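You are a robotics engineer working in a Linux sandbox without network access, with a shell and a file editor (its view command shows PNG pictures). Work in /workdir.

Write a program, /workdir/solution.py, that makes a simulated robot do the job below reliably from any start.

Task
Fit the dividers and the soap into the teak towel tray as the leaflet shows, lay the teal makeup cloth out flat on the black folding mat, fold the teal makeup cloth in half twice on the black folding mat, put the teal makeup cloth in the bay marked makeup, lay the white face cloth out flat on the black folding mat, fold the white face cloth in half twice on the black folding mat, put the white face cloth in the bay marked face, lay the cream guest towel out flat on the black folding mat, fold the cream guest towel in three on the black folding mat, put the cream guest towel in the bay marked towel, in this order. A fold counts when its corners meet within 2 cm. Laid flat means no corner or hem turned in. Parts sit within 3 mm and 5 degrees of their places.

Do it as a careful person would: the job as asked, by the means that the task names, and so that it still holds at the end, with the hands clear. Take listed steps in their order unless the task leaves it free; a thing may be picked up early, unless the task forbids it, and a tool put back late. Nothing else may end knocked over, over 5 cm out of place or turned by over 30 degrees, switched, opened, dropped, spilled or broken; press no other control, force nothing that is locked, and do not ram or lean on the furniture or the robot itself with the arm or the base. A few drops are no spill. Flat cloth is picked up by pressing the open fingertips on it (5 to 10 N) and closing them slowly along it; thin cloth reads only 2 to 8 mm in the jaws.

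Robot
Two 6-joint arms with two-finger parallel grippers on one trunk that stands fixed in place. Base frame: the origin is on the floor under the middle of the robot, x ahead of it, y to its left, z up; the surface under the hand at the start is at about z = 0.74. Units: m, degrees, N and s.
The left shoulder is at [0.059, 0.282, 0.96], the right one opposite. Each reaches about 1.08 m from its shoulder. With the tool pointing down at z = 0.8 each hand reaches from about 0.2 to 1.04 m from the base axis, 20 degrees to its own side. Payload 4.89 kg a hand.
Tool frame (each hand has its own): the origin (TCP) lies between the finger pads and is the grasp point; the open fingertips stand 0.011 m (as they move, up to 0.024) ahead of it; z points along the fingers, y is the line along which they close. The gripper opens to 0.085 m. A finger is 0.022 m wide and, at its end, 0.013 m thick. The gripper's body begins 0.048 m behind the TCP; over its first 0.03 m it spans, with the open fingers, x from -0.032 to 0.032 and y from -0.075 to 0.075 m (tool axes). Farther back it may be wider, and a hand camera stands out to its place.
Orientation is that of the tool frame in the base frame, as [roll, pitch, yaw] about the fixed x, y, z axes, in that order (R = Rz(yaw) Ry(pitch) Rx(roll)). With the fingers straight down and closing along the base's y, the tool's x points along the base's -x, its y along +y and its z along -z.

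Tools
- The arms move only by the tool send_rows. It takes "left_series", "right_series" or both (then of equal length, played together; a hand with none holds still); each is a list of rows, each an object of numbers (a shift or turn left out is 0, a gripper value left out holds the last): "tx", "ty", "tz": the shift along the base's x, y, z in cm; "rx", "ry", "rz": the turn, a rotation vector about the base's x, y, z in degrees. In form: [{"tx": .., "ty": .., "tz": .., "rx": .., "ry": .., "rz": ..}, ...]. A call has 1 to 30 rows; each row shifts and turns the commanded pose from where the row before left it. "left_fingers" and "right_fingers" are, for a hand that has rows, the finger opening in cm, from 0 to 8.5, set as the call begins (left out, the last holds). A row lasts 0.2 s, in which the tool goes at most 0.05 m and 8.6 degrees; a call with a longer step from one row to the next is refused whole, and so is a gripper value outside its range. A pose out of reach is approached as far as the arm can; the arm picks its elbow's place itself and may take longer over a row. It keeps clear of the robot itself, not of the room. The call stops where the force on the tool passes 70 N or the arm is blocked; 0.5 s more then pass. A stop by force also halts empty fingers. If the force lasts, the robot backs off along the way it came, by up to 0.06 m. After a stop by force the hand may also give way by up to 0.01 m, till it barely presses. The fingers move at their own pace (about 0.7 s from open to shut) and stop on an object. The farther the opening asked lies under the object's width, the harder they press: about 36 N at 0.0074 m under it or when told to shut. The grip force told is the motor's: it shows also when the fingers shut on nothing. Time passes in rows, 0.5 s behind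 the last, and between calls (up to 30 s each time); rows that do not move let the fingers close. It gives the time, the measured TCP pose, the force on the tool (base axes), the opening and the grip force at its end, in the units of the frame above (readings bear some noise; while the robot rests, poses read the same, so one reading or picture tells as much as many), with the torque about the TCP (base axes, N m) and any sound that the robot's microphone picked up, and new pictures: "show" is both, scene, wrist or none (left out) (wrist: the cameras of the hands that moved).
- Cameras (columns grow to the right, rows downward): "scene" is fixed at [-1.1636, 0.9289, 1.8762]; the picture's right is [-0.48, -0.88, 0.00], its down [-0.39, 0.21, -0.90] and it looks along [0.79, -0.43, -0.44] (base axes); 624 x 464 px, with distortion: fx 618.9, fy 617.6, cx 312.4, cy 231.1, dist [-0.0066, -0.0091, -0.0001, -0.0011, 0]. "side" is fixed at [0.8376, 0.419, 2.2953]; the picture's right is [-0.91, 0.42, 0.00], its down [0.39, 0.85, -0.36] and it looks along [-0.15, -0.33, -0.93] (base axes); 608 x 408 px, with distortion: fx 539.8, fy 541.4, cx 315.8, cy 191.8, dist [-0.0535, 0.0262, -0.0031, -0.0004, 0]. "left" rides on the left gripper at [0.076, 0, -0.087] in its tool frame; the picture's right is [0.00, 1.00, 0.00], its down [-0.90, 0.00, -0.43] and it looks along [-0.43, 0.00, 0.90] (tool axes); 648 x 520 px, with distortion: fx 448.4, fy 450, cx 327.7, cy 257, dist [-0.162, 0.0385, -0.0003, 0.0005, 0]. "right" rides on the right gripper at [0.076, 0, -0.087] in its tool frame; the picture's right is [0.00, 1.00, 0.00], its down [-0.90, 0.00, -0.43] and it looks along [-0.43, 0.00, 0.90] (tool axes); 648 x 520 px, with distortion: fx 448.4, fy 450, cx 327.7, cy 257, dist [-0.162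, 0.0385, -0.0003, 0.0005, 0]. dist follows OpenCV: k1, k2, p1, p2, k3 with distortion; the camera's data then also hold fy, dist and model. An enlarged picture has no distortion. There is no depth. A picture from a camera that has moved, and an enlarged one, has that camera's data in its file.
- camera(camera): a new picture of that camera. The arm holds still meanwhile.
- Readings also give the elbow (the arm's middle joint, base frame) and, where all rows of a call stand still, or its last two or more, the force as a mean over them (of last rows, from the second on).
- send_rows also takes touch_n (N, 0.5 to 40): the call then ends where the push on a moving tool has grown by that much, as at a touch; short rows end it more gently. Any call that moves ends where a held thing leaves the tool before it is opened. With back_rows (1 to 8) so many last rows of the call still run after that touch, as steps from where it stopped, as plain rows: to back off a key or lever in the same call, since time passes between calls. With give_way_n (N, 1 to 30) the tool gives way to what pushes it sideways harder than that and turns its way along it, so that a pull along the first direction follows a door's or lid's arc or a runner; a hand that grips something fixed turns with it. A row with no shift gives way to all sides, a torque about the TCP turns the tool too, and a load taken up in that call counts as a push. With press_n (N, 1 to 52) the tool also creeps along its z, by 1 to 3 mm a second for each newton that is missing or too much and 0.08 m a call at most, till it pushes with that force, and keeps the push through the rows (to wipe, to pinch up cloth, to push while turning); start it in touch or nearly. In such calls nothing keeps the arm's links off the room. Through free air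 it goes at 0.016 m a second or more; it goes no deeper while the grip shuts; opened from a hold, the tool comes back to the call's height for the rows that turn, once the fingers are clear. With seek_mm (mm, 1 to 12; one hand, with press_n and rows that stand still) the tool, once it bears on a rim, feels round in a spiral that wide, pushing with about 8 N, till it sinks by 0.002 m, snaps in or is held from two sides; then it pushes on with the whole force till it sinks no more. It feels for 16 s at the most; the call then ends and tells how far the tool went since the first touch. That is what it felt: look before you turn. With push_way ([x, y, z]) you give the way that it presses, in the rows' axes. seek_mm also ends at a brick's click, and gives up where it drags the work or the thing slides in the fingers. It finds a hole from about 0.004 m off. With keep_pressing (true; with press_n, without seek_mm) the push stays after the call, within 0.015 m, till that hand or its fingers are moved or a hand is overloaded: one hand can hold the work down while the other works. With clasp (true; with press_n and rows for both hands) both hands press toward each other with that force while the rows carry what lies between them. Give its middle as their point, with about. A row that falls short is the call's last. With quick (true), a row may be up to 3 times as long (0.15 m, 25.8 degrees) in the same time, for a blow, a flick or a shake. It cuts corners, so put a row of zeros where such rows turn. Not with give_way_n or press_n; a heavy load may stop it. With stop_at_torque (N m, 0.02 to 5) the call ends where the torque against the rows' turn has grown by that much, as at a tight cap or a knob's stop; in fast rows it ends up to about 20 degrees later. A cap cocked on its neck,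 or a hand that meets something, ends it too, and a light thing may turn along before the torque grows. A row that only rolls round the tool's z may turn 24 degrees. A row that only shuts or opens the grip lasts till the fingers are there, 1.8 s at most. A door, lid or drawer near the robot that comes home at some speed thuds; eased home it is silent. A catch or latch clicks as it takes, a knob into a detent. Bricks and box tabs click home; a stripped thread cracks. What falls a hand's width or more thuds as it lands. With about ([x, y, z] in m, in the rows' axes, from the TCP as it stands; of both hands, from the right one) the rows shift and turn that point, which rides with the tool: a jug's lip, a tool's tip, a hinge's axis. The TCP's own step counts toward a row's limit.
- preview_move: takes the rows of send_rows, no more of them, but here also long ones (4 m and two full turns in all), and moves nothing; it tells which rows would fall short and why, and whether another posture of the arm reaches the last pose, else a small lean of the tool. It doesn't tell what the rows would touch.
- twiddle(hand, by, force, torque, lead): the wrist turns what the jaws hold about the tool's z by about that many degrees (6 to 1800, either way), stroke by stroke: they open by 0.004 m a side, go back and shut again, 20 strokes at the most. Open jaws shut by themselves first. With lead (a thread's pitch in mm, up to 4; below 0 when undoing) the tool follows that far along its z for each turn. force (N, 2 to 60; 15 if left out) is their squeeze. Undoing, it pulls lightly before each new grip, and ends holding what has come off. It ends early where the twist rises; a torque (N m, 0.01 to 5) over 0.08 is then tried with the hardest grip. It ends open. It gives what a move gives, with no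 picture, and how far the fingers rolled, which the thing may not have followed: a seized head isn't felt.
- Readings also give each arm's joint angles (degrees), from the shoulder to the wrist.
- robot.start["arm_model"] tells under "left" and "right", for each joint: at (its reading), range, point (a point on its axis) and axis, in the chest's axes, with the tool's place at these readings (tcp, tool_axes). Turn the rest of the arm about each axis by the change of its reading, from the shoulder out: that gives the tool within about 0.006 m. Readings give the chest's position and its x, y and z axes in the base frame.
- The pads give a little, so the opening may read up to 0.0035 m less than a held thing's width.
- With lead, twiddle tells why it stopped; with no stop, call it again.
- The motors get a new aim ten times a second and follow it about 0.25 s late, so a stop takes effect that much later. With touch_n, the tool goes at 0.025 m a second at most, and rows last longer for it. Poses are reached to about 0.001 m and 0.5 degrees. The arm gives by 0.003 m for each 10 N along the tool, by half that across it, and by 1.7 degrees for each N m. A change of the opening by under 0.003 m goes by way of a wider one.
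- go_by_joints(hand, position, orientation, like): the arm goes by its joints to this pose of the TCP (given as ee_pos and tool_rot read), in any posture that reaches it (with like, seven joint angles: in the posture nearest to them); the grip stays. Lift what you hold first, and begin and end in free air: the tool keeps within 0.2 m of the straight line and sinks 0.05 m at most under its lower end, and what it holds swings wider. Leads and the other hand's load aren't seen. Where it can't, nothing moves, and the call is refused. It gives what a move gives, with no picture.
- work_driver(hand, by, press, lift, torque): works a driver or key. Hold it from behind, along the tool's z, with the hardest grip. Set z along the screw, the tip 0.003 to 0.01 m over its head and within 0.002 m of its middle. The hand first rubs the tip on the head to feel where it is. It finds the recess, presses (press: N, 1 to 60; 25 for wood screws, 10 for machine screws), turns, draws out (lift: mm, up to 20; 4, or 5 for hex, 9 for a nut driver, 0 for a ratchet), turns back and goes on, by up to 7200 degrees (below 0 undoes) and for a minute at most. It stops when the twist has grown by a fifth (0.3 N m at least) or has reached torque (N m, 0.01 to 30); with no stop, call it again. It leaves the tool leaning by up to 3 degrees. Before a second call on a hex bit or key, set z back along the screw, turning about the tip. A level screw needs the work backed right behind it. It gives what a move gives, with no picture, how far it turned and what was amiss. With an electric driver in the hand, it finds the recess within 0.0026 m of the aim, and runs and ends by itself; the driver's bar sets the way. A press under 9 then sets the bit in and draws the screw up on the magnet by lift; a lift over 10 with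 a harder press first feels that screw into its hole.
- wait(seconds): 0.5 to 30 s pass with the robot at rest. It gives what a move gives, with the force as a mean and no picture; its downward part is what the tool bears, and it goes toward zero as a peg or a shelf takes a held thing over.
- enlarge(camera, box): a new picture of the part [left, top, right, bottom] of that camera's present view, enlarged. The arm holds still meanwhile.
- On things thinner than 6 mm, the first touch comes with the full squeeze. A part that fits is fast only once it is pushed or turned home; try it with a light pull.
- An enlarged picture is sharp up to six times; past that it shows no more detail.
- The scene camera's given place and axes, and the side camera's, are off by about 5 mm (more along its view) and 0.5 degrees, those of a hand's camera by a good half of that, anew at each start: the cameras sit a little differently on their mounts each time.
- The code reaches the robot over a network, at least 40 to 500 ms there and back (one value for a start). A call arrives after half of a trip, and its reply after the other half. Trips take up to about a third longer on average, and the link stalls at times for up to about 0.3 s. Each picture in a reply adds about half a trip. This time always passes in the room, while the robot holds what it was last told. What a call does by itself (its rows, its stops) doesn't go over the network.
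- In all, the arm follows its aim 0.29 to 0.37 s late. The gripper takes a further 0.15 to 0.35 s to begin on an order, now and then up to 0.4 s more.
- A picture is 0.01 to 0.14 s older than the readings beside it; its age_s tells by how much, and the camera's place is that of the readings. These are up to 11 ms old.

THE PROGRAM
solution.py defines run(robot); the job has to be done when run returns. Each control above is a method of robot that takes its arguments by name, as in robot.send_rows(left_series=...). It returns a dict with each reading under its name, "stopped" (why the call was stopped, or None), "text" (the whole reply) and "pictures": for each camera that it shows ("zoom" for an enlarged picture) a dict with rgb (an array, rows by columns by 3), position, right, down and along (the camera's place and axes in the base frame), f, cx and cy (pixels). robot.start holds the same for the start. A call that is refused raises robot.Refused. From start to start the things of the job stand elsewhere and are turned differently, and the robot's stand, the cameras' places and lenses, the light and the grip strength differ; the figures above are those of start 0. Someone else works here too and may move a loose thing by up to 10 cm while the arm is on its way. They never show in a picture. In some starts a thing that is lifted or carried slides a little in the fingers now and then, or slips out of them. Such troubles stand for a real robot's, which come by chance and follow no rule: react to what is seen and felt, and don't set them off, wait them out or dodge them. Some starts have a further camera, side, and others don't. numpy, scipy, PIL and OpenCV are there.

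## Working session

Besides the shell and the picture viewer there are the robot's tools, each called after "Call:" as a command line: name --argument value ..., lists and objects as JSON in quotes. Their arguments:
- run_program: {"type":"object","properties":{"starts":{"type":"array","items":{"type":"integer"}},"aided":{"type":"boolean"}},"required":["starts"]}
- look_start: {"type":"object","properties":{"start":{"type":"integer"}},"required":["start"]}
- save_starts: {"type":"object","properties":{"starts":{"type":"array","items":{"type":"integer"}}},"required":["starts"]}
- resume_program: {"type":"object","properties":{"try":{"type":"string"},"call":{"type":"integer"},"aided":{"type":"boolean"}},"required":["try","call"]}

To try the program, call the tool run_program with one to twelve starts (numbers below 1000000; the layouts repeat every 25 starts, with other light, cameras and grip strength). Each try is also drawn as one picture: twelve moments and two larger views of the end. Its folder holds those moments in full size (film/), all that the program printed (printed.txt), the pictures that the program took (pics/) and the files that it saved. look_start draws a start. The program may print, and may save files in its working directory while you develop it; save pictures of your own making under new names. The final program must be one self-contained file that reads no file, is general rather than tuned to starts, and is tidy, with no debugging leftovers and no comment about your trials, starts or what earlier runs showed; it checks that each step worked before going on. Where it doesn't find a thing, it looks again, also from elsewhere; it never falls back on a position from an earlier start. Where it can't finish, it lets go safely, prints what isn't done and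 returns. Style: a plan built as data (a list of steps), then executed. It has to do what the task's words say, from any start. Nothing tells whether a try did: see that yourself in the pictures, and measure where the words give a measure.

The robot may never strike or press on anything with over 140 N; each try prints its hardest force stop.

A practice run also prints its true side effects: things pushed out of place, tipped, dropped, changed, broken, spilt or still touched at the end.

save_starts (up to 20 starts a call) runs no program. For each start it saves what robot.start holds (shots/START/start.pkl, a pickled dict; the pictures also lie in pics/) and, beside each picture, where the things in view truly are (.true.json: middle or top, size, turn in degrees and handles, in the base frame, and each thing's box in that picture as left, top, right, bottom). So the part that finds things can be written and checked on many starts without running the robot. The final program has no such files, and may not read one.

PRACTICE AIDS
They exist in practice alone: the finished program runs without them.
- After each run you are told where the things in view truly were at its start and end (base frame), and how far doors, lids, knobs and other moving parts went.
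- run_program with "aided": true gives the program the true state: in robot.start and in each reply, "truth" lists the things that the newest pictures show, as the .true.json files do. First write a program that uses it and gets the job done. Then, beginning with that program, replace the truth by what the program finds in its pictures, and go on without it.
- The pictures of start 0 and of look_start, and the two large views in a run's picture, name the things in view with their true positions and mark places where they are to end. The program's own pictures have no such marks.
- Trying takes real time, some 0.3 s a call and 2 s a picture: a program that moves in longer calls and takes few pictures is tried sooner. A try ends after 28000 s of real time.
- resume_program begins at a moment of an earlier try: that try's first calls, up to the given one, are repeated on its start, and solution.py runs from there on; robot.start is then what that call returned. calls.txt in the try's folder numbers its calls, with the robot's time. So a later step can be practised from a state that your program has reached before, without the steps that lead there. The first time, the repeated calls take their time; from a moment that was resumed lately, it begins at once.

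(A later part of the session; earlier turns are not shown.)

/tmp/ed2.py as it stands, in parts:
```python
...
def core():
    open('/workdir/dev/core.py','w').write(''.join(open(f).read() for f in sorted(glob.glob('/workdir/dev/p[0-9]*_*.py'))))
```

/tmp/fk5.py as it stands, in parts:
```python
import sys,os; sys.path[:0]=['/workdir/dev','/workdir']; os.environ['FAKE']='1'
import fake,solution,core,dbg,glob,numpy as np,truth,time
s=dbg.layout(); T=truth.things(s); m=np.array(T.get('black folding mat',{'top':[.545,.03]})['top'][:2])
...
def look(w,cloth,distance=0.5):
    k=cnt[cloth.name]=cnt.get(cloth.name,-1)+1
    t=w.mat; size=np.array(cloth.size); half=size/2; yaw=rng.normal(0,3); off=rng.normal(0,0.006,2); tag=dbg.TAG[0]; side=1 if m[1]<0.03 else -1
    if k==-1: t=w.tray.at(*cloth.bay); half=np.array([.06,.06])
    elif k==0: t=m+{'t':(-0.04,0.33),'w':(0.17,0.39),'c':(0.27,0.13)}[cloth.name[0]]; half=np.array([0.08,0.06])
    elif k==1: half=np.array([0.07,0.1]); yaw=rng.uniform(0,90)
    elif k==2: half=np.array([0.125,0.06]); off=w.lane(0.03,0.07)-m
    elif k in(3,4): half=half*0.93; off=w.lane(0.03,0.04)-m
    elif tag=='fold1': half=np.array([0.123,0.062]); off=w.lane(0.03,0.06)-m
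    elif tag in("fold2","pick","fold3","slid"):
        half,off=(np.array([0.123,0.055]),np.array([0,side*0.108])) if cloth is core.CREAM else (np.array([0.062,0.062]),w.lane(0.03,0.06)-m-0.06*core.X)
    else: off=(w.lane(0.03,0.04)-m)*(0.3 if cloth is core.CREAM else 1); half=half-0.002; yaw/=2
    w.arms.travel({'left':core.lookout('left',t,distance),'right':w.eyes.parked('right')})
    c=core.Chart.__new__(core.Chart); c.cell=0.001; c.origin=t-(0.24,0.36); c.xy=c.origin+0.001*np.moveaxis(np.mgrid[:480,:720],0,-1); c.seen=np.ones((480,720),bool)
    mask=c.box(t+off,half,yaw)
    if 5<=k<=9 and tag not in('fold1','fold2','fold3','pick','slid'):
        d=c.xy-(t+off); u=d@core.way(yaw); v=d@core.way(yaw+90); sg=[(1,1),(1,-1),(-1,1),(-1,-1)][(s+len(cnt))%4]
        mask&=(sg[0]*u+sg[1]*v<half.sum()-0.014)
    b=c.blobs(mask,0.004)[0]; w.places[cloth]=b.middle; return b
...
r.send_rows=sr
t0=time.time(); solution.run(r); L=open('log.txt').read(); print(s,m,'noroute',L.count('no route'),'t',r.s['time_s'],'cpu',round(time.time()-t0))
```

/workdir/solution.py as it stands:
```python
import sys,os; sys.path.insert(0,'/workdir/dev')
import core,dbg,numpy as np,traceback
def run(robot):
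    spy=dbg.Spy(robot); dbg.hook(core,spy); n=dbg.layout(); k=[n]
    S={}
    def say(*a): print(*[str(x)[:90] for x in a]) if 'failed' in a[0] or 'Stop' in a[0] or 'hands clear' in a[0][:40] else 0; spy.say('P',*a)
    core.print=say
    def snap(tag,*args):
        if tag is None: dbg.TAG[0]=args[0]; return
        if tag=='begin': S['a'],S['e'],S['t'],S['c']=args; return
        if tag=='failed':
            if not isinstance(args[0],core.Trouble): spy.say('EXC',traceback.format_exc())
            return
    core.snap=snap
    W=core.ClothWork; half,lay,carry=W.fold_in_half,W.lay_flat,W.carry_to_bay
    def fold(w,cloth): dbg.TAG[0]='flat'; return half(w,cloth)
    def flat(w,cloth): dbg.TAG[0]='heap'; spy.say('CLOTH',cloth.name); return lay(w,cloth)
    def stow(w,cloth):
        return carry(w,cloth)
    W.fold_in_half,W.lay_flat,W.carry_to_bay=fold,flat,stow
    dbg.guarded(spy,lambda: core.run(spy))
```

```bash
cd /workdir; cat dev/p4_parts.py
```

```text
# ---------------------------------------------------------------- the tray and its parts

TRAY_HALF = np.array([0.187, 0.163])
TRAY_FLOOR, TRAY_RIM = 0.746, 0.792
GREEN_ON_WHITE = (-1, 0, 0)
WHITE_ON_WOOD = (0, 0.4, 0.6)
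POCKET_HALF = np.array([0.029, 0.056])

# The walls of the fitted tray, each as its middle and half sizes in the tray's axes.
WALLS = [((0.183, 0), (0.004, 0.163)), ((-0.183, 0), (0.004, 0.163)), ((0, 0.159), (0.187, 0.004)),
         ((0, -0.159), (0.187, 0.004)), ((0, -0.006), (0.18, 0.003)), ((0, 0.076), (0.003, 0.08)),
         ((-0.119, -0.082), (0.003, 0.075))]


class Part:
    """A part's size, and its place and turn in the tray as the leaflet shows them."""

    def __init__(self, name, size, seat, turn):
        self.name, self.seat, self.turn = name, seat, turn
        self.length, self.width, self.height = size


class Divider(Part):
    depth, play, push, first_look = 0.021, 0.012, 12, (0.26, 0.03)

    def __init__(self, name, length, seat, turn, ribbed):
        super().__init__(name, (length, 0.006, 0.046), seat, turn)
        self.ribbed = ribbed
        self.holds = [(along, twist, 0.006) for along in ((-0.023, 0.023, -0.06, 0.06) if ribbed else (0, -0.02, 0.02))
                      for twist in (0, 180)]

    def spot(self, view, around, tray):
        chart = Chart(view, around, (0.2, 0.32), TABLE + 0.026, 0.002)
        outside = ~chart.box(tray.middle, TRAY_HALF + 0.01, tray.yaw)
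        score, middle, yaw = best_place(chart, ringed(is_wood(chart), (self.length / 2, 0.003), 0.012),
                                        np.arange(0, 180, 0.7 / self.length), outside)
        return score, Box(middle, yaw, (self.length / 2, self.width / 2), TABLE + 0.003, TABLE + 0.003 + self.height)

    def close_look(self, box):
        return box.middle, 0.2 + 0.4 * self.length, wrap(box.yaw + 90, 180)

    def measure(self, box, view):
        stands = [Box(box.middle, box.yaw, box.half, z, z + self.height) for z in (TABLE, TABLE + 0.0045)]
        box = min((b.fit([view], WOOD_ON_BLUE, (0.014, 0.006, 0.004, 0.004)) for b in stands),
                  key=lambda b: np.minimum(np.abs(b.gaps), 2).mean())
        if self.ribbed:
            woodness = []
            for side in (1, -1):
                z = box.foot if side * (view.place[:2] - box.middle) @ way(box.yaw + 90) > 0.003 else box.top - 0.004
                ribs = [[[*box.at(along, side * 0.0065), z] for along in (-0.006, -0.005, 0.005, 0.006)]]
                woodness.append((view.sample(np.array(ribs))[0] @ (0, 1, -1)).mean())
            note("ribs", woodness)
            box.yaw += 180 * (woodness[1] > woodness[0])
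        return box


class Soap(Part):
    depth, play, push, first_look, ribbed = 0.023, 0.013, 6, (0.2, 0.3), False
    holds = [(0, 90, 0.072), (0, -90, 0.072), (0, 0, 0.046), (0, 180, 0.046)]

    def spot(self, view, around, tray, half=(0.24, 0.32), z=TABLE):
        chart = Chart(view, around, half, z + self.height, 0.0015)
        green = ndimage.binary_closing((chart.red < 0) & (chart.blue < -0.14), iterations=2)
        white = (np.abs(chart.red - 0.17) < 0.19) & (chart.blue < -0.08) & (chart.light - 1.5 * chart.blue > 0.25)
        score, middle, yaw = best_place(chart, [(green, (0.036, 0.008), 0), (white, (0.034, 0.02), (1, 0.012))], range(0, 180, 5))
        return score, Box(middle, yaw, (0.036, 0.0098), z + self.height, z + self.height)

    def close_look(self, box):
        return box.middle, 0.26, 0

    def measure(self, box, view):
        score, box = self.spot(view, box.middle, None, (0.09, 0.09), box.top - self.height)
        box.fit([view], GREEN_ON_WHITE, (0.003, 0.002))
        box.support *= score > 0.75
        return box


LONG = Divider("long divider", 0.357, (0, -0.006), 0, True)
SHORT = Divider("short divider", 0.157, (0, 0.076), 90, False)
SOAP = Soap("soap", (0.072, 0.046, 0.03), (-0.150, -0.096), 90)


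class Grip:
    """How a hand holds a part: turned how far against it, how far off its middle and leaning how far along the pads."""

    def __init__(self, part, hand, along, twist, width, lean):
        self.part, self.hand, self.along, self.twist, self.width, self.lean = part, hand, along, twist, width, lean
        self.depth = part.depth

    def pose(self, middle, top, yaw, tilt=0.0, askew=0.0):
        """The hand's pose for a place of the part's top; tilt lifts its front end, askew leans across the pads."""
        tool = wrap(yaw + self.twist)
        z = top - self.depth + self.along * np.radians(tilt)
        xy = middle + (self.along + self.depth * np.radians(tilt)) * way(tool)
        return pose(xy, z, tool, (self.lean + tilt) * way(tool) + askew * way(tool + 90))

    def correct(self, meant, reached):
        miss = reached - meant
        self.along += miss[:2] @ way(meant[3])
        self.lean += miss[4:] @ way(meant[3])
        self.depth -= miss[2]

    def reaches(self, *place, **lean):
        q = self.pose(*place, **lean)
        return in_reach(self.hand, q, 0.811) and in_reach(self.hand, shifted(q, z=0.025), 0.813)


class TrayWork:
    """Fits the dividers and the soap into the tray."""

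    def __init__(self, arms, eyes):
        self.arms, self.eyes = arms, eyes
        self.tray = None
        self.places, self.may_be_in, self.blocked = {}, set(), Counter()

    def find_tray(self):
        target = self.eyes.mat + (0.04, -0.38) if self.tray is None else self.tray.middle
        for distance in (0.54, 0.6, 0.54, 0.6):
            view = self.eyes.view("right", target - (0.015, 0), distance, 0, TRAY_RIM)
            chart = Chart(view, target, (0.34, 0.36), TRAY_RIM, 0.003)
            wood = is_wood(chart)
            rim = [(wood, TRAY_HALF, TRAY_HALF - 0.009), (~wood, TRAY_HALF + 0.012, TRAY_HALF + 0.002)]
            score, middle, yaw = best_place(chart, rim, range(-21, 22, 2))
            tray = Box(middle, yaw, TRAY_HALF, TABLE, TRAY_RIM).fit([view], WOOD_ON_BLUE)
            note("tray", score, tray.middle, tray.yaw, tray.support)
            if score > 0.68 and tray.support > 0.55 and np.linalg.norm(tray.middle - target) < 0.03:
                self.tray = tray
                return
            target = middle
        raise Trouble("the tray is not in sight")

    def wall_gap(self, xy):
        return min(Box(self.tray.at(*middle), self.tray.yaw, half, 0, 0).distance(xy) for middle, half in WALLS)

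    def find(self, part):
        """Searches the table for the part, then measures it from close by."""
        areas = [self.tray.at(0.26, 0.03), self.eyes.mat + (0.2, -0.08), self.eyes.mat, self.tray.middle,
                 self.tray.at(0.2, -0.25), self.eyes.mat + (0.15, 0.3)]
        likeliest = self.places.get(part, self.tray.at(*part.first_look))
        for around in sorted(areas, key=lambda a: np.linalg.norm(a - likeliest)):
            hand = "right" if around[1] < 0.1 else "left"
            score, box = part.spot(self.eyes.view(hand, around, 0.52), around, self.tray)
            note("spot", part.name, score, box.middle, box.yaw)
            if score > 0.8:
                box = part.measure(box, self.eyes.view(hand, *part.close_look(box), box.top))
                note("found", part.name, box.middle, box.yaw, box.top, box.support)
                if box.support > 0.4:
                    self.places[part] = box.middle
                    return box
        raise Trouble(f"the {part.name} is not in sight")

    def goal(self, part, grip):
        """The part's middle, top and turn when it is home; a part without ribs may go in either way round."""
        turns = [self.tray.yaw + part.turn + half for half in ((0,) if part.ribbed else (0, 180))]
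        yaw = min(turns, key=lambda turn: abs(wrap(turn + grip.twist + 10 * SIDE[grip.hand])))
        return self.tray.at(*part.seat), TRAY_FLOOR + part.height, yaw

    def free_holds(self, part, box):
        """The holds for which the open fingers come down clear of the tray's walls."""
        def free(along, twist, width):
            fingers = Box(box.middle + along * way(box.yaw + twist), box.yaw + twist, (0, 0), 0, 0)
            return min(self.wall_gap(fingers.at(edge, side * ((width + part.play) / 2 + depth)))
                       for edge in (-0.011, 0, 0.011) for side in (1, -1) for depth in (0, 0.007, 0.014)) > 0.004

        return [hold for hold in part.holds if free(*hold)]

    def choose_grip(self, part, box):
        """The plainest grip in reach, how far askew it must begin, and whether it also serves in the tray."""
        options = [(2.5 * abs(askew) + 0.4 * abs(lean) + 80 * abs(hold[0]) + 40 * (hold[2] < part.holds[0][2])
                    + 70 * self.blocked[hold[2]] + abs(wrap(box.yaw + hold[1] - 15)) / 30 + 3 * (hand == "left"),
                    Grip(part, hand, *hold, lean), askew)
                   for hand in HANDS for hold in self.free_holds(part, box) for lean in range(-20, 21, 4)
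                   for askew in range(-12, 13, 2)]
        best = None
        for cost, grip, askew in sorted(options, key=lambda option: option[0]):
            if best and cost > best[0] + 12:
                break
            if grip.reaches(box.middle, box.top, box.yaw, askew=askew):
                middle, top, yaw = self.goal(part, grip)
                if grip.width == part.holds[0][2] and grip.reaches(middle, top + 0.05, yaw):
                    return grip, askew, True
                best = best or (cost, grip, askew)
        if not best:
            raise Trouble(f"the {part.name} is out of reach")
        return best[1], best[2], False

    def pick_up(self, part, box, grip, askew):
        arms, hand = self.arms, grip.hand
        q = grip.pose(box.middle, box.top, box.yaw, askew=askew)
        parked = self.eyes.parked(OTHER[hand], box.middle, self.tray.at(*part.seat))
        arms.travel({hand: leaned(hand, shifted(q, z=0.09)), OTHER[hand]: parked}, fingers={hand: WIDE})
        now = part.measure(box, self.eyes.take(hand))
        note("hover", now.middle, now.yaw, now.support)
        shift = now.middle - box.middle
        if now.support < 0.3 or abs(shift @ way(box.yaw + 90)) > 0.006 or abs(shift @ way(box.yaw)) > 0.004 + 0.04 * part.length:
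            raise Trouble(f"the {part.name} has moved")
        self.grasp(part, grip, shifted(q, shift) if part is SOAP else q)

    def grasp(self, part, grip, q):
        arms, hand = self.arms, grip.hand
        axis = rotation_of(q).apply([0, 0, 1])
        arms.go({hand: shifted(q, -0.03 * axis[:2], -0.03 * axis[2])}, fingers={hand: min(WIDE, grip.width + part.play)}, rest=2)
        if arms.go({hand: q}, speed=0.03, touch_n=5):
            self.blocked[grip.width] += 1
            raise Trouble(f"the fingers met something beside the {part.name}")
        arms.stay([hand], fingers={hand: 0})
        self.check_hold(part, grip)
        note("grasped", 1000 * (arms.measured(hand) - q)[:3], (arms.measured(hand) - q)[3:])
        grip.correct(q, arms.measured(hand))
        arms.go({hand: shifted(arms.measured(hand), z=0.025)}, speed=0.04)

    def check_hold(self, part, grip):
        if not -0.0045 < self.arms.width(grip.hand) - grip.width < 0.003:
            raise Trouble(f"the {part.name} is not between the fingers")

    def carry(self, part, grip, middle, yaw):
        """Takes the held part to just above a place, high enough to pass over the tray and the rack."""
        hand = grip.hand
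        end = grip.pose(middle, TRAY_RIM + 0.018 + part.height, yaw)
        start = self.arms.aim[hand].copy()
        start[2] = end[2]
        self.arms.go({hand: [leaned(hand, start, length=0.811), leaned(hand, (start + end) / 2, length=0.811), end]}, speed=0.16)
        self.check_hold(part, grip)

    def let_go(self, grip):
        arms, hand = self.arms, grip.hand
        arms.stay([hand], fingers={hand: min(WIDE, grip.width + grip.part.play * 0.7)})
        arms.go({hand: shifted(arms.aim[hand], z=0.035)}, speed=0.08)

    def set_down(self, part, grip):
        """Stands the held part on the mat, from where it can be taken afresh."""
        yaw = min((90, -90), key=lambda turn: abs(wrap(turn + grip.twist + 10 * SIDE[grip.hand])))
        self.carry(part, grip, self.eyes.mat, yaw)
        q = grip.pose(self.eyes.mat, MAT + part.height, yaw)
        self.arms.go({grip.hand: shifted(q, z=0.02)})
        self.arms.go({grip.hand: shifted(q, z=-0.012)}, speed=0.03, touch_n=6)
        self.let_go(grip)
        self.places[part] = self.eyes.mat
        self.may_be_in.discard(part)
        self.blocked.clear()

    def insert(self, part, grip):
        """Lowers the held part home. A divider goes in by one end first, which is then set against its wall."""
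        arms, hand = self.arms, grip.hand
        middle, top, yaw = self.goal(part, grip)
        home = grip.pose(middle, top, yaw)
        if isinstance(part, Divider):
            end = np.sign(way(home[3]) @ way(self.tray.yaw + 135))
            tilt = -end * np.degrees(0.018 / part.length)
            nudge = 0.0025 * end * way(home[3])
            entered = grip.pose(middle - part.height * np.radians(tilt) * way(home[3]), TRAY_RIM + part.height, yaw, tilt)
            arms.settle(hand, shifted(entered, -nudge, 0.014))
            if arms.go({hand: shifted(entered, -nudge)}, speed=0.025, touch_n=6):
                raise Trouble(f"the {part.name}'s end missed its slot")
            note("entered", 1000 * (arms.measured(hand) - arms.aim[hand])[:3], (arms.measured(hand) - arms.aim[hand])[3:])
            path = [shifted(entered, nudge), shifted(entered, nudge * 1.01), shifted(home, nudge, 0.032),
                    shifted(home, 0.7 * nudge, -0.01)]
        else:
            arms.go({hand: shifted(home, z=0.028)}, speed=0.1)
            arms.settle(hand, shifted(home, z=0.026))
            path = shifted(home, z=-0.008)
        arms.go({hand: path}, speed=0.025, touch_n=part.push)
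        short = arms.measured(hand)[2] - home[2]
        note("inserted", part.name, 1000 * (arms.aim[hand] - home)[:3], (arms.aim[hand] - home)[3:])
        if short > 0.01:
            raise Trouble(f"the {part.name} did not go down")

    def press_on(self, part, along):
        """Presses on the divider's seat with shut fingers; returns how far above its seated top they are stopped."""
        arms, hand = self.arms, "right"
        xy = self.tray.at(*part.seat) + along * way(self.tray.yaw + part.turn)
        q = leaned(hand, pose(xy, TRAY_FLOOR + part.height, self.tray.yaw))
        q[2] += edge_drop(q)
        arms.travel({hand: leaned(hand, shifted(q, z=0.05)), "left": self.eyes.parked("left", xy)}, fingers={hand: 0})
        arms.go({hand: shifted(q, z=-0.008)}, speed=0.025, touch_n=10)
        proud = arms.measured(hand)[2] - q[2]
        note("pressed", part.name, along, proud, q[4:])
        arms.go({hand: leaned(hand, shifted(q, z=0.05))})
        return proud

    def seat_divider(self, part):
        """Presses the divider down near both ends and tells whether it is seated. One that is stuck is taken out."""
        for _ in range(2):
            proud = np.array([self.press_on(part, end * 0.3 * part.length) for end in (1, -1)])
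            if np.abs(proud).max() < 0.003 or proud.min() < -0.005:
                return proud.min() > -0.003
        yaw, top = self.tray.yaw + part.turn, TRAY_FLOOR + part.height + proud.mean()
        box = Box(self.tray.at(*part.seat), yaw, (part.length / 2, part.width / 2), top - part.height, top)
        grip = Grip(part, "right", *part.holds[0], 0)
        self.grasp(part, grip, leaned("right", grip.pose(box.middle, top, yaw), way(yaw)))
        self.set_down(part, grip)
        return False

    def slide_soap(self, box, shift, turn=0.0):
        """Shifts and turns the soap under two fingertips."""
        arms, hand = self.arms, "right"
        q = leaned(hand, pose(box.middle, box.top - drawn_back(0.035), wrap(box.yaw + 90, 180)))
        arms.travel({hand: shifted(q, z=0.04)}, fingers={hand: 0.035})
        arms.go({hand: shifted(q, z=0.004 + edge_drop(q))}, speed=0.08)
        arms.stay([hand], 4, press_n=5)
        arms.go({hand: arms.aim[hand] + pose(shift, 0, turn)}, speed=0.012, rest=1, press_n=5)
        arms.go({hand: shifted(arms.aim[hand], z=0.04)}, speed=0.1)

    def soap_in_pocket(self):
        """The soap as one picture shows it with the tray's corner, or None if it is not in its pocket."""
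        view = self.eyes.view("right", self.tray.at(*SOAP.seat) + (0.01, 0), 0.27, 0, TRAY_RIM)
        self.tray.fit([view], WOOD_ON_BLUE)
        seat, top = self.tray.at(*SOAP.seat), TRAY_FLOOR + SOAP.height
        band = SOAP.measure(Box(seat, 0, (0, 0), top, top), view)
        if band.support > 0.4 and Box(seat, self.tray.yaw, POCKET_HALF - (0.017, 0.03), 0, 0).distance(band.middle) == 0:
            body = Box(band.middle, band.yaw, (SOAP.length / 2, SOAP.width / 2), top - 0.003, top - 0.003)
            body.fit([view], WHITE_ON_WOOD, (0.004, 0.003))
            return Box(body.middle if body.support > 0.6 else band.middle, band.yaw, body.half, TRAY_FLOOR, top)

    def seat_soap(self):
        """Slides the soap to the middle of its pocket and tells whether it lies there."""
        for allowed in (0.0013, 0.0013, 0.0016, 0.002, 0.0025):
            box = self.soap_in_pocket()
            if box is None:
                return False
            miss, turn = box.middle - self.tray.at(*SOAP.seat), wrap(box.yaw - self.tray.yaw - SOAP.turn, 180)
            note("pocket", 1000 * miss, turn)
            if np.linalg.norm(miss) < allowed and abs(turn) < 3:
                return True
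            self.slide_soap(box, -miss, -turn)
        raise Trouble("the soap won't lie in the middle of its pocket")

    def seat(self, part):
        return self.seat_soap() if part is SOAP else self.seat_divider(part)

    def take(self, part):
        """Ends holding the part in a grip that serves in the tray, if need be by way of the mat."""
        for _ in range(5):
            box = self.find(part)
            if part is SOAP and not self.free_holds(part, box):
                self.slide_soap(box, max((0.025 * way(a) for a in range(0, 360, 15)), key=lambda s: self.wall_gap(box.middle + s)))
                continue
            grip, askew, direct = self.choose_grip(part, box)
            note("grip", grip.hand, grip.along, grip.twist, grip.lean, askew, direct)
            self.pick_up(part, box, grip, askew)
            if direct:
                return grip
            self.set_down(part, grip)
        raise Trouble(f"no grip on the {part.name} will serve in the tray")

    def fit(self, part):
        self.find_tray()
        if part in self.may_be_in and self.seat(part):
            return
        grip = self.take(part)
        self.may_be_in.add(part)
        try:
            middle, _, yaw = self.goal(part, grip)
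            self.carry(part, grip, middle, yaw)
            self.insert(part, grip)
        except Trouble:
            self.check_hold(part, grip)
            self.set_down(part, grip)
            raise
        self.let_go(grip)
        if not self.seat(part):
            raise Trouble(f"the {part.name} is not in its place")
```

```bash
cd /workdir; python dev/build.py /workdir/solution.py; cp solution.py dev/clean_A.txt
python - <<'EOF'
s=open('/tmp/fk4.py').read()
s=s.replace("import fake,solution,core,dbg,glob,numpy as np,truth,time","import fake,solution,dbg,glob,numpy as np,truth,time; core=solution\nTAG=['']\nW=core.ClothWork\ndef wrapm(name,tag,after=None):\n    o=getattr(W,name)\n    def f(w,*a,**k):\n        if tag: TAG[0]=tag\n        r=o(w,*a,**k)\n        if after: TAG[0]=after\n        return r\n    setattr(W,name,f)\nwrapm('lay_flat','heap');wrapm('fold_in_half','flat');wrapm('seen_halved','fold1');wrapm('seen_flat','flat','fold3');wrapm('carry_to_bay','pick');\nob=W.brush_out\ndef bo(w,f,h,*a):\n    ob(w,f,h,*a)\n    if h>0.009: TAG[0]='fold2'\nW.brush_out=bo")
s=s.replace("dbg.TAG[0]","TAG[0]").replace("L=open('log.txt').read(); ","L=''; ")
open('/tmp/fk5.py','w').write(s)
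EOF
cd /tmp/x_start7 && timeout 200 python /tmp/fk5.py | cut -c1-170; sed -n 1,60p /workdir/solution.py
```

```text
unused in spot {'tray'}
unused import numpy
undefined set()
1787 lines; longest 132
0 s, done: find the mat and calibrate the hand cameras
0 s, done: fit the long divider
0 s, done: fit the short divider
0 s, done: fit the soap
129 s, done: lay the teal makeup cloth out flat (5 moves, sides 245, 245, 245, 245 mm, corners rounded by 1, 1, 1, 1 mm, 97 % of its area)
158 s, done: fold the teal makeup cloth in half (sides 245, 123, 245, 123 mm)
185 s, done: fold the teal makeup cloth in half again (ends -7, -7 mm apart after 0 slides, sides 123, 123, 123, 123 mm, layers 0 mm apart)
213 s, done: put the teal makeup cloth in its bay
340 s, done: lay the white face cloth out flat (5 moves, sides 245, 245, 245, 245 mm, corners rounded by 1, 1, 1, 1 mm, 97 % of its area)
369 s, done: fold the white face cloth in half (sides 245, 123, 245, 123 mm)
431 s, done: fold the white face cloth in half again (ends -1, -13 mm apart after 3 slides, sides 123, 123, 123, 123 mm, layers 0 mm apart)
458 s, failed: put the white face cloth in its bay: test
612 s, done: lay the white face cloth out flat (6 moves, sides 245, 245, 245, 245 mm, corners rounded by 1, 1, 1, 1 mm, 97 % of its area)
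641 s, done: fold the white face cloth in half (sides 245, 123, 245, 123 mm)
692 s, done: fold the white face cloth in half again (ends -8, -6 mm apart after 2 slides, sides 123, 123, 123, 123 mm, layers 0 mm apart)
719 s, done: put the white face cloth in its bay
854 s, done: lay the cream guest towel out flat (5 moves, sides 245, 320, 245, 320 mm, corners rounded by 1, 1, 1, 1 mm, 97 % of its area)
882 s, done: fold the cream guest towel in three (sides 245, 109, 245, 109 mm, layers 0 mm apart)
914 s, done: put the cream guest towel in its bay
916 s, done: take the hands clear
7 [ 0.545 -0.02 ] noroute 0 t 916.0 cpu 19
"""Fits the dividers and the soap into the towel tray, then lays flat, folds and puts away three cloths.

Everything is found with the hand cameras. The plan is a list of steps; each step checks its own result,
and one that fails is tried again, for a cloth from laying it flat."""

import contextlib
import itertools
from collections import Counter, namedtuple

import cv2
import numpy as np
from scipy import ndimage, optimize, spatial
from scipy.spatial.transform import Rotation

HANDS = ("left", "right")
SIDE = {"left": 1, "right": -1}
OTHER = {"left": "right", "right": "left"}

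# The robot (m).
TIP = 0.024                                  # shut fingertips ahead of the TCP
WRIST = 0.242                                # wrist centre behind the TCP
ARM_LENGTH = 0.805                           # usable distance from shoulder to first wrist joint
LENS = np.array([0.076, 0.0, -0.087])        # hand camera in the tool frame
WIDE = 0.085
TIME_LIMIT = 2700                            # s
LEANS = [s * t for t in (0, 2, 4, 6, 8, 10, 13, 16, 20, 24, 28, 32) for s in (1, -1)][1:]
FINGERS_DOWN = Rotation.from_euler("xyz", [180, 0, 180], degrees=True)


class Trouble(Exception):
    """A move or a check went wrong; the step may be tried again."""


class Short(Trouble):
    """An arm did not get as far as it was told to."""


class Slipped(Trouble):
    """The robot felt what it held leave the fingers."""


class Undone(Trouble):
    """A cloth has lost its shape and has to be laid flat again."""


class Hopeless(Exception):
    """No further try is worth beginning."""


# ---------------------------------------------------------------- geometry

def unit(v):
    return np.asarray(v, float) / max(np.linalg.norm(v), 1e-9)


def heading(v):
    return np.degrees(np.arctan2(v[1], v[0]))


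def way(angle):
```

```bash
cd /workdir; sed -i 's/^TIME_LIMIT = 2700 /TIME_LIMIT = 2200 /' dev/p1_motion.py; python dev/build.py /workdir/solution.py; cp solution.py dev/clean_A.txt; grep -n TIME_LIMIT solution.py
```

```text
unused in spot {'tray'}
unused import numpy
undefined set()
1787 lines; longest 132
25:TIME_LIMIT = 2200                            # s
228:        if self.reading["time_s"] > TIME_LIMIT:
```

Call:
run_program --starts '[50,51,52,53,54,55,56,57,58,59,60,61]'

```text
start 50: the program ran to its end; ended at 1492 s after 683 calls; force stops 0; side effects: none; picture: runs/026_start50/film.png
truly, at the start (base frame, m): long divider middle [0.901, -0.446, 0.767], turned -89.0 degrees; short divider middle [0.868, -0.424, 0.767], turned -89.0 degrees; green bath soap middle [0.828, -0.15, 0.755], turned 159.0 degrees; teal makeup cloth middle [0.508, 0.282, 0.755]; black folding mat top [0.595, -0.07, 0.743], turned -90.0 degrees; bay marked makeup top [0.729, -0.374, 0.746], turned -90.0 degrees; white face cloth middle [0.751, 0.317, 0.758]; bay marked face top [0.547, -0.374, 0.746], turned -90.0 degrees; cream guest towel middle [0.825, 0.059, 0.76]; bay marked towel top [0.669, -0.532, 0.746], turned -90.0 degrees; teak towel tray middle [0.638, -0.45, 0.766], turned -90.0 degrees
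truly, at the end (base frame, m): long divider middle [0.635, -0.45, 0.769], turned -180.0 degrees; short divider middle [0.634, -0.371, 0.769], turned -90.0 degrees; green bath soap middle [0.485, -0.543, 0.761], turned 90.0 degrees; teal makeup cloth middle [0.728, -0.371, 0.754]; black folding mat top [0.595, -0.07, 0.743], turned -90.0 degrees; bay marked makeup top [0.726, -0.37, 0.746], turned -90.0 degrees; white face cloth middle [0.552, -0.368, 0.755]; bay marked face top [0.544, -0.371, 0.746], turned -90.0 degrees; cream guest towel middle [0.675, -0.538, 0.752]; bay marked towel top [0.666, -0.529, 0.746], turned -90.0 degrees; teak towel tray middle [0.635, -0.447, 0.766], turned -90.0 degrees
27 s, done: find the mat and calibrate the hand cameras
79 s, done: fit the long divider
126 s, done: fit the short divider
173 s, done: fit the soap
292 s, done: lay the teal makeup cloth out flat (4 moves, sides 245, 244, 246, 244 mm, corners rounded by 2, 1, 5, 3 mm, 97 % of its area)
341 s, failed: fold the teal makeup cloth in half: folded once, its sides are 251, 134, 247, 120 mm
540 s, done: lay the teal makeup cloth out flat (7 moves, sides 245, 238, 240, 248 mm, corners rounded by 5, 1, 2, 3 mm, 95 % of its area)
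580 s, done: fold the teal makeup cloth in half (sides 241, 121, 252, 124 mm)
619 s, done: fold the teal makeup cloth in half again (ends -8, 5 mm apart after 1 slides, sides 123, 125, 127, 127 mm, layers 16 mm apart)
657 s, done: put the teal makeup cloth in its bay (sides 115, 122, 117, 125 mm, layers 0 mm apart)
916 s, done: lay the white face cloth out flat (10 moves, sides 246, 247, 241, 243 mm, corners rounded by 6, 3, 1, 2 mm, 96 % of its area)
956 s, done: fold the white face cloth in half (sides 245, 125, 247, 123 mm)
1013 s, done: fold the white face cloth in half again (ends 0, 13 mm apart after 3 slides, sides 121, 136, 140, 129 mm, layers 0 mm apart)
1050 s, done: put the white face cloth in its bay (sides 111, 131, 137, 119 mm, layers 0 mm apart)
   the pinch is empty
1405 s, done: lay the cream guest towel out flat (12 moves, sides 246, 329, 244, 318 mm, corners rounded by 2, 3, 5, 9 mm, 98 % of its area)
1444 s, done: fold the cream guest towel in three (sides 249, 120, 249, 112 mm, layers 12 mm apart)
1490 s, done: put the cream guest towel in its bay (sides 248, 124, 243, 112 mm, layers 0 mm apart)
1492 s, done: take the hands clear

start 51: the program ran to its end; ended at 2223 s after 1007 calls; force stops 0; side effects: none; picture: runs/026_start51/film.png
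truly, at the start (base frame, m): long divider middle [0.947, -0.036, 0.767], turned -84.0 degrees; short divider middle [0.912, -0.017, 0.767], turned -84.0 degrees; green bath soap middle [0.877, 0.241, 0.755], turned 9.0 degrees; teal makeup cloth middle [0.594, 0.628, 0.759]; black folding mat top [0.645, 0.28, 0.743], turned -90.0 degrees; bay marked makeup top [0.779, -0.024, 0.746], turned -90.0 degrees; white face cloth middle [0.841, 0.695, 0.757]; bay marked face top [0.597, -0.024, 0.746], turned -90.0 degrees; cream guest towel middle [0.88, 0.415, 0.762]; bay marked towel top [0.719, -0.182, 0.746], turned -90.0 degrees
truly, at the end (base frame, m): long divider middle [0.687, -0.103, 0.769], turned -180.0 degrees; short divider middle [0.687, -0.023, 0.769], turned -90.0 degrees; green bath soap middle [0.536, -0.195, 0.761], turned -89.0 degrees; teal makeup cloth middle [0.775, -0.024, 0.755]; black folding mat top [0.645, 0.28, 0.743], turned -90.0 degrees; bay marked makeup top [0.778, -0.023, 0.746], turned -90.0 degrees; white face cloth middle [0.662, 0.272, 0.749]; bay marked face top [0.596, -0.023, 0.746], turned -90.0 degrees; cream guest towel middle [0.88, 0.414, 0.761]; bay marked towel top [0.718, -0.181, 0.746], turned -90.0 degrees; slotted beech block middle [0.93, 0.044, 0.75], turned -85.0 degrees; slotted beech block middle [0.941, -0.071, 0.75], turned -85.0 degrees; teak towel tray middle [0.687, -0.099, 0.766], turned -90.0 degrees; leaflet middle [1.093, -0.117, 0.873], turned -92.0 degrees
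23 s, done: find the mat and calibrate the hand cameras
74 s, done: fit the long divider
119 s, done: fit the short divider
172 s, done: fit the soap
347 s, done: lay the teal makeup cloth out flat (7 moves, sides 246, 244, 247, 246 mm, corners rounded by 1, 1, 9, 3 mm, 97 % of its area)
383 s, done: fold the teal makeup cloth in half (sides 248, 126, 248, 122 mm)
419 s, done: fold the teal makeup cloth in half again (ends 8, -2 mm apart after 1 slides, sides 128, 127, 124, 124 mm, layers 0 mm apart)
455 s, done: put the teal makeup cloth in its bay (sides 117, 136, 110, 116 mm, layers 0 mm apart)
571 s, done: lay the white face cloth out flat (4 moves, sides 247, 246, 248, 248 mm, corners rounded by 2, 1, 1, 6 mm, 98 % of its area)
608 s, done: fold the white face cloth in half (sides 248, 122, 248, 123 mm)
662 s, failed: fold the white face cloth in half again: it is not neatly folded (sides 129, 131, 125, 123 mm, layers 21 mm apart)
1139 s, done: lay the white face cloth out flat (18 moves, sides 246, 247, 245, 238 mm, corners rounded by 4, 2, 3, 3 mm, 96 % of its area)
1175 s, failed: fold the white face cloth in half: folded once, its sides are 255, 111, 246, 138 mm
1523 s, done: lay the white face cloth out flat (14 moves, sides 245, 245, 242, 248 mm, corners rounded by 4, 3, 5, 4 mm, 96 % of its area)
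1561 s, done: fold the white face cloth in half (sides 249, 121, 244, 123 mm)
1593 s, failed: fold the white face cloth in half again: its ends are 86, -0 mm apart and its sides 217, 131, 94, 138 mm
1745 s, done: lay the white face cloth out flat (5 moves, sides 242, 244, 241, 243 mm, corners rounded by 9, 2, 10, 7 mm, 94 % of its area)
1780 s, done: fold the white face cloth in half (sides 253, 121, 249, 121 mm)
1816 s, failed: fold the white face cloth in half again: stopped in row 2 (left hand): the held thing left the tool; the commanded pose is now the measured one
1821 s, failed: fold the white face cloth in half again: folded once, its sides are 123, 125, 127, 124 mm
Stopping: the job has taken too long
Not done: lay the white face cloth out flat; fold the white face cloth in half; fold the white face cloth in half again; put the white face cloth in its bay; lay the cream guest towel out flat; fold the cream guest towel in three; put the cream guest towel in its bay; take the hands clear

start 52: the program ran to its end; ended at 2221 s after 965 calls; force stops 0; side effects: none; picture: runs/026_start52/film.png
truly, at the start (base frame, m): long divider middle [0.968, -0.569, 0.767], turned -79.0 degrees; short divider middle [0.932, -0.554, 0.767], turned -79.0 degrees; green bath soap middle [0.867, -0.261, 0.755], turned -63.0 degrees; teal makeup cloth middle [0.553, 0.125, 0.761]; black folding mat top [0.645, -0.22, 0.743], turned -90.0 degrees; bay marked makeup top [0.779, -0.524, 0.746], turned -90.0 degrees; white face cloth middle [0.806, 0.23, 0.758]; bay marked face top [0.597, -0.524, 0.746], turned -90.0 degrees; cream guest towel middle [0.932, -0.119, 0.759]; bay marked towel top [0.719, -0.682, 0.746], turned -90.0 degrees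; teak towel tray middle [0.688, -0.6, 0.766], turned -90.0 degrees
truly, at the end (base frame, m): long divider middle [0.687, -0.601, 0.769], turned 180.0 degrees; short divider middle [0.688, -0.522, 0.769], turned -90.0 degrees; green bath soap middle [0.537, -0.694, 0.761], turned -89.0 degrees; teal makeup cloth middle [0.647, -0.176, 0.745]; black folding mat top [0.645, -0.22, 0.743], turned -90.0 degrees; bay marked makeup top [0.778, -0.523, 0.746], turned -90.0 degrees; white face cloth middle [0.806, 0.23, 0.758]; bay marked face top [0.596, -0.523, 0.746], turned -90.0 degrees; cream guest towel middle [0.932, -0.119, 0.759]; bay marked towel top [0.718, -0.681, 0.746], turned -90.0 degrees; teak towel tray middle [0.687, -0.599, 0.766], turned -90.0 degrees
29 s, done: find the mat and calibrate the hand cameras
84 s, done: fit the long divider
130 s, done: fit the short divider
163 s, done: fit the soap
256 s, done: lay the teal makeup cloth out flat (3 moves, sides 245, 244, 246, 244 mm, corners rounded by 0, 4, 4, 1 mm, 96 % of its area)
298 s, done: fold the teal makeup cloth in half (sides 245, 125, 248, 123 mm)
354 s, failed: fold the teal makeup cloth in half again: its ends are -3, 15 mm apart and its sides 123, 122, 159, 143 mm
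522 s, done: lay the teal makeup cloth out flat (7 moves, sides 246, 247, 245, 244 mm, corners rounded by 4, 5, 9, 3 mm, 97 % of its area)
561 s, done: fold the teal makeup cloth in half (sides 247, 121, 251, 123 mm)
621 s, failed: fold the teal makeup cloth in half again: its ends are -14, -19 mm apart and its sides 131, 127, 132, 123 mm
743 s, done: lay the teal makeup cloth out flat (4 moves, sides 239, 245, 243, 242 mm, corners rounded by 1, 6, 3, 2 mm, 95 % of its area)
784 s, done: fold the teal makeup cloth in half (sides 240, 118, 248, 121 mm)
818 s, failed: fold the teal makeup cloth in half again: its ends are 64, 61 mm apart and its sides 109, 126, 129, 124 mm
1303 s, done: lay the teal makeup cloth out flat (18 moves, sides 245, 244, 244, 241 mm, corners rounded by 10, 3, 3, 2 mm, 95 % of its area)
1333 s, done: fold the teal makeup cloth in half (sides 251, 130, 242, 113 mm)
1370 s, failed: fold the teal makeup cloth in half again: its ends are 60, 26 mm apart and its sides 155, 123, 121, 133 mm
1908 s, done: lay the teal makeup cloth out flat (21 moves, sides 237, 244, 247, 241 mm, corners rounded by 1, 7, 2, 8 mm, 94 % of its area)
1945 s, done: fold the teal makeup cloth in half (sides 245, 114, 245, 123 mm)
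1981 s, failed: fold the teal makeup cloth in half again: its ends are 61, 62 mm apart and its sides 142, 112, 136, 129 mm
Stopping: the job has taken too long
Not done: lay the teal makeup cloth out flat; fold the teal makeup cloth in half; fold the teal makeup cloth in half again; put the teal makeup cloth in its bay; lay the white face cloth out flat; fold the white face cloth in half; fold the white face cloth in half again; put the white face cloth in its bay; lay the cream guest towel out flat; fold the cream guest towel in three; put the cream guest towel in its bay; take the hands clear

start 53: the program ran to its end; ended at 560 s after 247 calls; force stops 0; side effects: none; picture: runs/026_start53/film.png
truly, at the start (base frame, m): long divider middle [0.898, -0.253, 0.767], turned -85.0 degrees; short divider middle [0.864, -0.234, 0.767], turned -85.0 degrees; green bath soap middle [0.834, -0.032, 0.755], turned 99.0 degrees; teal makeup cloth middle [0.535, 0.361, 0.762]; black folding mat top [0.595, 0.03, 0.743], turned -90.0 degrees; bay marked makeup top [0.729, -0.274, 0.746], turned -90.0 degrees; white face cloth middle [0.764, 0.385, 0.759]; bay marked face top [0.547, -0.274, 0.746], turned -90.0 degrees; cream guest towel middle [0.896, 0.097, 0.763]; bay marked towel top [0.669, -0.432, 0.746], turned -90.0 degrees; teak towel tray middle [0.638, -0.35, 0.766], turned -90.0 degrees; slotted beech block middle [0.877, -0.175, 0.75], turned -85.0 degrees; slotted beech block middle [0.886, -0.29, 0.75], turned -85.0 degrees
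truly, at the end (base frame, m): long divider middle [0.586, -0.08, 0.774], turned -123.0 degrees; short divider middle [0.864, -0.234, 0.767], turned -85.0 degrees; green bath soap middle [0.834, -0.032, 0.755], turned 99.0 degrees; teal makeup cloth middle [0.535, 0.361, 0.762]; black folding mat top [0.595, 0.03, 0.743], turned -90.0 degrees; bay marked makeup top [0.723, -0.249, 0.746], turned -86.0 degrees; white face cloth middle [0.764, 0.385, 0.759]; cream guest towel middle [0.896, 0.097, 0.763]; bay marked towel top [0.674, -0.41, 0.746], turned -86.0 degrees; leaflet middle [1.053, -0.456, 0.873], turned -92.0 degrees
28 s, done: find the mat and calibrate the hand cameras
75 s, failed: fit the long divider: the long divider did not go down
107 s, failed: fit the long divider: the long divider is not between the fingers
150 s, failed: fit the long divider: the long divider is not between the fingers
204 s, failed: fit the long divider: the long divider is not in sight
263 s, failed: fit the long divider: the long divider is not in sight
319 s, failed: fit the long divider: the long divider is not in sight
377 s, failed: fit the long divider: the long divider is not in sight
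434 s, failed: fit the long divider: the long divider is not in sight
493 s, failed: fit the long divider: the long divider is not in sight
550 s, failed: fit the long divider: the long divider is not in sight
Not done: fit the long divider; fit the short divider; fit the soap; lay the teal makeup cloth out flat; fold the teal makeup cloth in half; fold the teal makeup cloth in half again; put the teal makeup cloth in its bay; lay the white face cloth out flat; fold the white face cloth in half; fold the white face cloth in half again; put the white face cloth in its bay; lay the cream guest towel out flat; fold the cream guest towel in three; put the cream guest towel in its bay; take the hands clear

start 54: the program ran to its end; ended at 2215 s after 933 calls; force stops 0; side effects: none; picture: runs/026_start54/film.png
truly, at the start (base frame, m): long divider middle [0.959, -0.332, 0.767], turned -95.0 degrees; short divider middle [0.928, -0.307, 0.767], turned -95.0 degrees; green bath soap middle [0.916, -0.094, 0.755], turned -21.0 degrees; teal makeup cloth middle [0.65, 0.279, 0.76]; black folding mat top [0.645, -0.07, 0.743], turned -90.0 degrees; bay marked makeup top [0.779, -0.374, 0.746], turned -90.0 degrees; white face cloth middle [0.827, 0.335, 0.757]; bay marked face top [0.597, -0.374, 0.746], turned -90.0 degrees; cream guest towel middle [0.924, 0.012, 0.763]; bay marked towel top [0.719, -0.532, 0.746], turned -90.0 degrees; teak towel tray middle [0.688, -0.45, 0.766], turned -90.0 degrees; slotted beech block middle [0.941, -0.366, 0.75], turned -95.0 degrees; slotted beech block middle [0.951, -0.251, 0.75], turned -95.0 degrees
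truly, at the end (base frame, m): long divider middle [0.685, -0.453, 0.769], turned -180.0 degrees; short divider middle [0.684, -0.373, 0.769], turned -90.0 degrees; green bath soap middle [0.535, -0.546, 0.761], turned -90.0 degrees; teal makeup cloth middle [0.77, -0.374, 0.757]; black folding mat top [0.645, -0.07, 0.743], turned -90.0 degrees; white face cloth middle [0.602, -0.376, 0.755]; cream guest towel middle [0.642, -0.056, 0.746]; bay marked towel top [0.716, -0.532, 0.746], turned -90.0 degrees
 fit the short divider
176 s, done: fit the soap
345 s, done: lay the teal makeup cloth out flat (6 moves, sides 243, 244, 248, 240 mm, corners rounded by 1, 3, 6, 2 mm, 95 % of its area)
389 s, done: fold the teal makeup cloth in half (sides 247, 125, 249, 123 mm)
435 s, done: fold the teal makeup cloth in half again (ends -10, 0 mm apart after 1 slides, sides 127, 131, 122, 124 mm, layers 14 mm apart)
476 s, done: put the teal makeup cloth in its bay (sides 99, 127, 122, 119 mm, layers 0 mm apart)
576 s, done: lay the white face cloth out flat (3 moves, sides 242, 247, 249, 240 mm, corners rounded by 4, 2, 6, 1 mm, 96 % of its area)
621 s, done: fold the white face cloth in half (sides 247, 122, 244, 125 mm)
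684 s, failed: fold the white face cloth in half again: its ends are -9, -29 mm apart and its sides 130, 126, 134, 125 mm
   stopped in row 4 (right hand): the held thing left the tool; the commanded pose is now the measured one
848 s, done: lay the white face cloth out flat (6 moves, sides 241, 240, 248, 247 mm, corners rounded by 3, 2, 3, 6 mm, 96 % of its area)
888 s, failed: fold the white face cloth in half: folded once, its sides are 246, 108, 259, 125 mm
1080 s, done: lay the white face cloth out flat (6 moves, sides 243, 244, 242, 242 mm, corners rounded by 7, 3, 3, 1 mm, 95 % of its area)
1116 s, done: fold the white face cloth in half (sides 241, 122, 248, 123 mm)
1158 s, failed: fold the white face cloth in half again: its ends are 44, 55 mm apart and its sides 123, 122, 136, 124 mm
1331 s, done: lay the white face cloth out flat (6 moves, sides 244, 238, 244, 246 mm, corners rounded by 6, 2, 1, 7 mm, 95 % of its area)
1376 s, done: fold the white face cloth in half (sides 243, 124, 238, 115 mm)
1445 s, failed: fold the white face cloth in half again: its ends are -27, -3 mm apart and its sides 138, 126, 124, 123 mm
1670 s, done: lay the white face cloth out flat (9 moves, sides 234, 239, 242, 251 mm, corners rounded by 0, 3, 0, 7 mm, 94 % of its area)
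1712 s, done: fold the white face cloth in half (sides 246, 129, 241, 123 mm)
1761 s, done: fold the white face cloth in half again (ends -5, 10 mm apart after 1 slides, sides 119, 125, 130, 132 mm, layers 0 mm apart)
1800 s, done: put the white face cloth in its bay (sides 107, 127, 126, 124 mm, layers 0 mm apart)
Stopping: the job has taken too long
Not done: lay the cream guest towel out flat; fold the cream guest towel in three; put the cream guest towel in its bay; take the hands clear

start 55: the program ran to its end; ended at 1840 s after 888 calls; force stops 0; side effects: none; picture: runs/026_start55/film.png
truly, at the start (base frame, m): long divider middle [0.942, -0.426, 0.767], turned -87.0 degrees; short divider middle [0.908, -0.405, 0.767], turned -87.0 degrees; green bath soap middle [0.941, -0.179, 0.755], turned -55.0 degrees; teal makeup cloth middle [0.57, 0.258, 0.759]; black folding mat top [0.645, -0.07, 0.743], turned -90.0 degrees; bay marked makeup top [0.779, -0.374, 0.746], turned -90.0 degrees; white face cloth middle [0.771, 0.346, 0.758]; bay marked face top [0.597, -0.374, 0.746], turned -90.0 degrees; cream guest towel middle [0.962, 0.061, 0.762]; bay marked towel top [0.719, -0.532, 0.746], turned -90.0 degrees; teak towel tray middle [0.688, -0.45, 0.766], turned -90.0 degrees
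truly, at the end (base frame, m): long divider middle [0.686, -0.452, 0.769], turned -180.0 degrees; short divider middle [0.686, -0.373, 0.769], turned -90.0 degrees; green bath soap middle [0.536, -0.546, 0.761], turned -90.0 degrees; teal makeup cloth middle [0.777, -0.377, 0.758]; black folding mat top [0.645, -0.07, 0.743], turned -90.0 degrees; bay marked makeup top [0.777, -0.374, 0.746], turned -90.0 degrees; white face cloth middle [0.6, -0.377, 0.752]; bay marked face top [0.595, -0.374, 0.746], turned -90.0 degrees; cream guest towel middle [0.708, -0.536, 0.751]; bay marked towel top [0.717, -0.532, 0.746], turned -90.0 degrees; teak towel tray middle [0.686, -0.45, 0.766], turned -90.0 degrees
nd the mat and calibrate the hand cameras
76 s, done: fit the long divider
121 s, done: fit the short divider
175 s, done: fit the soap
286 s, done: lay the teal makeup cloth out flat (4 moves, sides 246, 248, 242, 239 mm, corners rounded by 5, 4, 3, 1 mm, 96 % of its area)
328 s, done: fold the teal makeup cloth in half (sides 246, 122, 250, 124 mm)
390 s, failed: fold the teal makeup cloth in half again: it is not neatly folded (sides 128, 133, 141, 129 mm, layers 0 mm apart)
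495 s, done: lay the teal makeup cloth out flat (4 moves, sides 248, 240, 245, 244 mm, corners rounded by 5, 1, 2, 1 mm, 96 % of its area)
537 s, done: fold the teal makeup cloth in half (sides 247, 121, 247, 122 mm)
584 s, done: fold the teal makeup cloth in half again (ends -0, 1 mm apart after 1 slides, sides 121, 123, 127, 124 mm, layers 8 mm apart)
623 s, done: put the teal makeup cloth in its bay (sides 111, 129, 118, 117 mm, layers 0 mm apart)
1118 s, done: lay the white face cloth out flat (21 moves, sides 246, 249, 246, 242 mm, corners rounded by 2, 5, 0, 1 mm, 97 % of its area)
1149 s, done: fold the white face cloth in half (sides 247, 124, 241, 123 mm)
1203 s, done: fold the white face cloth in half again (ends -9, 9 mm apart after 3 slides, sides 128, 131, 138, 131 mm, layers 0 mm apart)
1239 s, failed: put the white face cloth in its bay: it has not stayed neatly folded (sides 122, 124, 118, 123 mm, layers 24 mm apart)
1334 s, done: lay the white face cloth out flat (4 moves, sides 249, 244, 240, 241 mm, corners rounded by 3, 4, 2, 3 mm, 95 % of its area)
1366 s, failed: fold the white face cloth in half: folded once, its sides are 256, 124, 226, 126 mm
1446 s, done: lay the white face cloth out flat (4 moves, sides 246, 246, 246, 241 mm, corners rounded by 2, 1, 6, 6 mm, 96 % of its area)
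1482 s, done: fold the white face cloth in half (sides 246, 127, 249, 118 mm)
1524 s, done: fold the white face cloth in half again (ends 4, -4 mm apart after 1 slides, sides 124, 125, 125, 124 mm, layers 0 mm apart)
1562 s, done: put the white face cloth in its bay (sides 114, 121, 114, 122 mm, layers 0 mm apart)
1757 s, done: lay the cream guest towel out flat (7 moves, sides 246, 318, 241, 329 mm, corners rounded by 10, 2, 4, 6 mm, 97 % of its area)
1791 s, done: fold the cream guest towel in three (sides 249, 115, 249, 115 mm, layers 14 mm apart)
1837 s, done: put the cream guest towel in its bay (sides 243, 118, 243, 114 mm, layers 9 mm apart)
1840 s, done: take the hands clear

start 56: the program ran to its end; ended at 2221 s after 997 calls; force stops 0; side effects: none; picture: runs/026_start56/film.png
truly, at the start (base frame, m): long divider middle [0.944, -0.377, 0.767], turned -94.0 degrees; short divider middle [0.913, -0.352, 0.767], turned -94.0 degrees; green bath soap middle [0.877, -0.075, 0.755], turned -100.0 degrees; teal makeup cloth middle [0.617, 0.408, 0.761]; black folding mat top [0.645, 0.03, 0.743], turned -90.0 degrees; bay marked makeup top [0.779, -0.274, 0.746], turned -90.0 degrees; white face cloth middle [0.805, 0.369, 0.759]; bay marked face top [0.597, -0.274, 0.746], turned -90.0 degrees; cream guest towel middle [0.955, 0.13, 0.76]; bay marked towel top [0.719, -0.432, 0.746], turned -90.0 degrees; teak towel tray middle [0.688, -0.35, 0.766], turned -90.0 degrees
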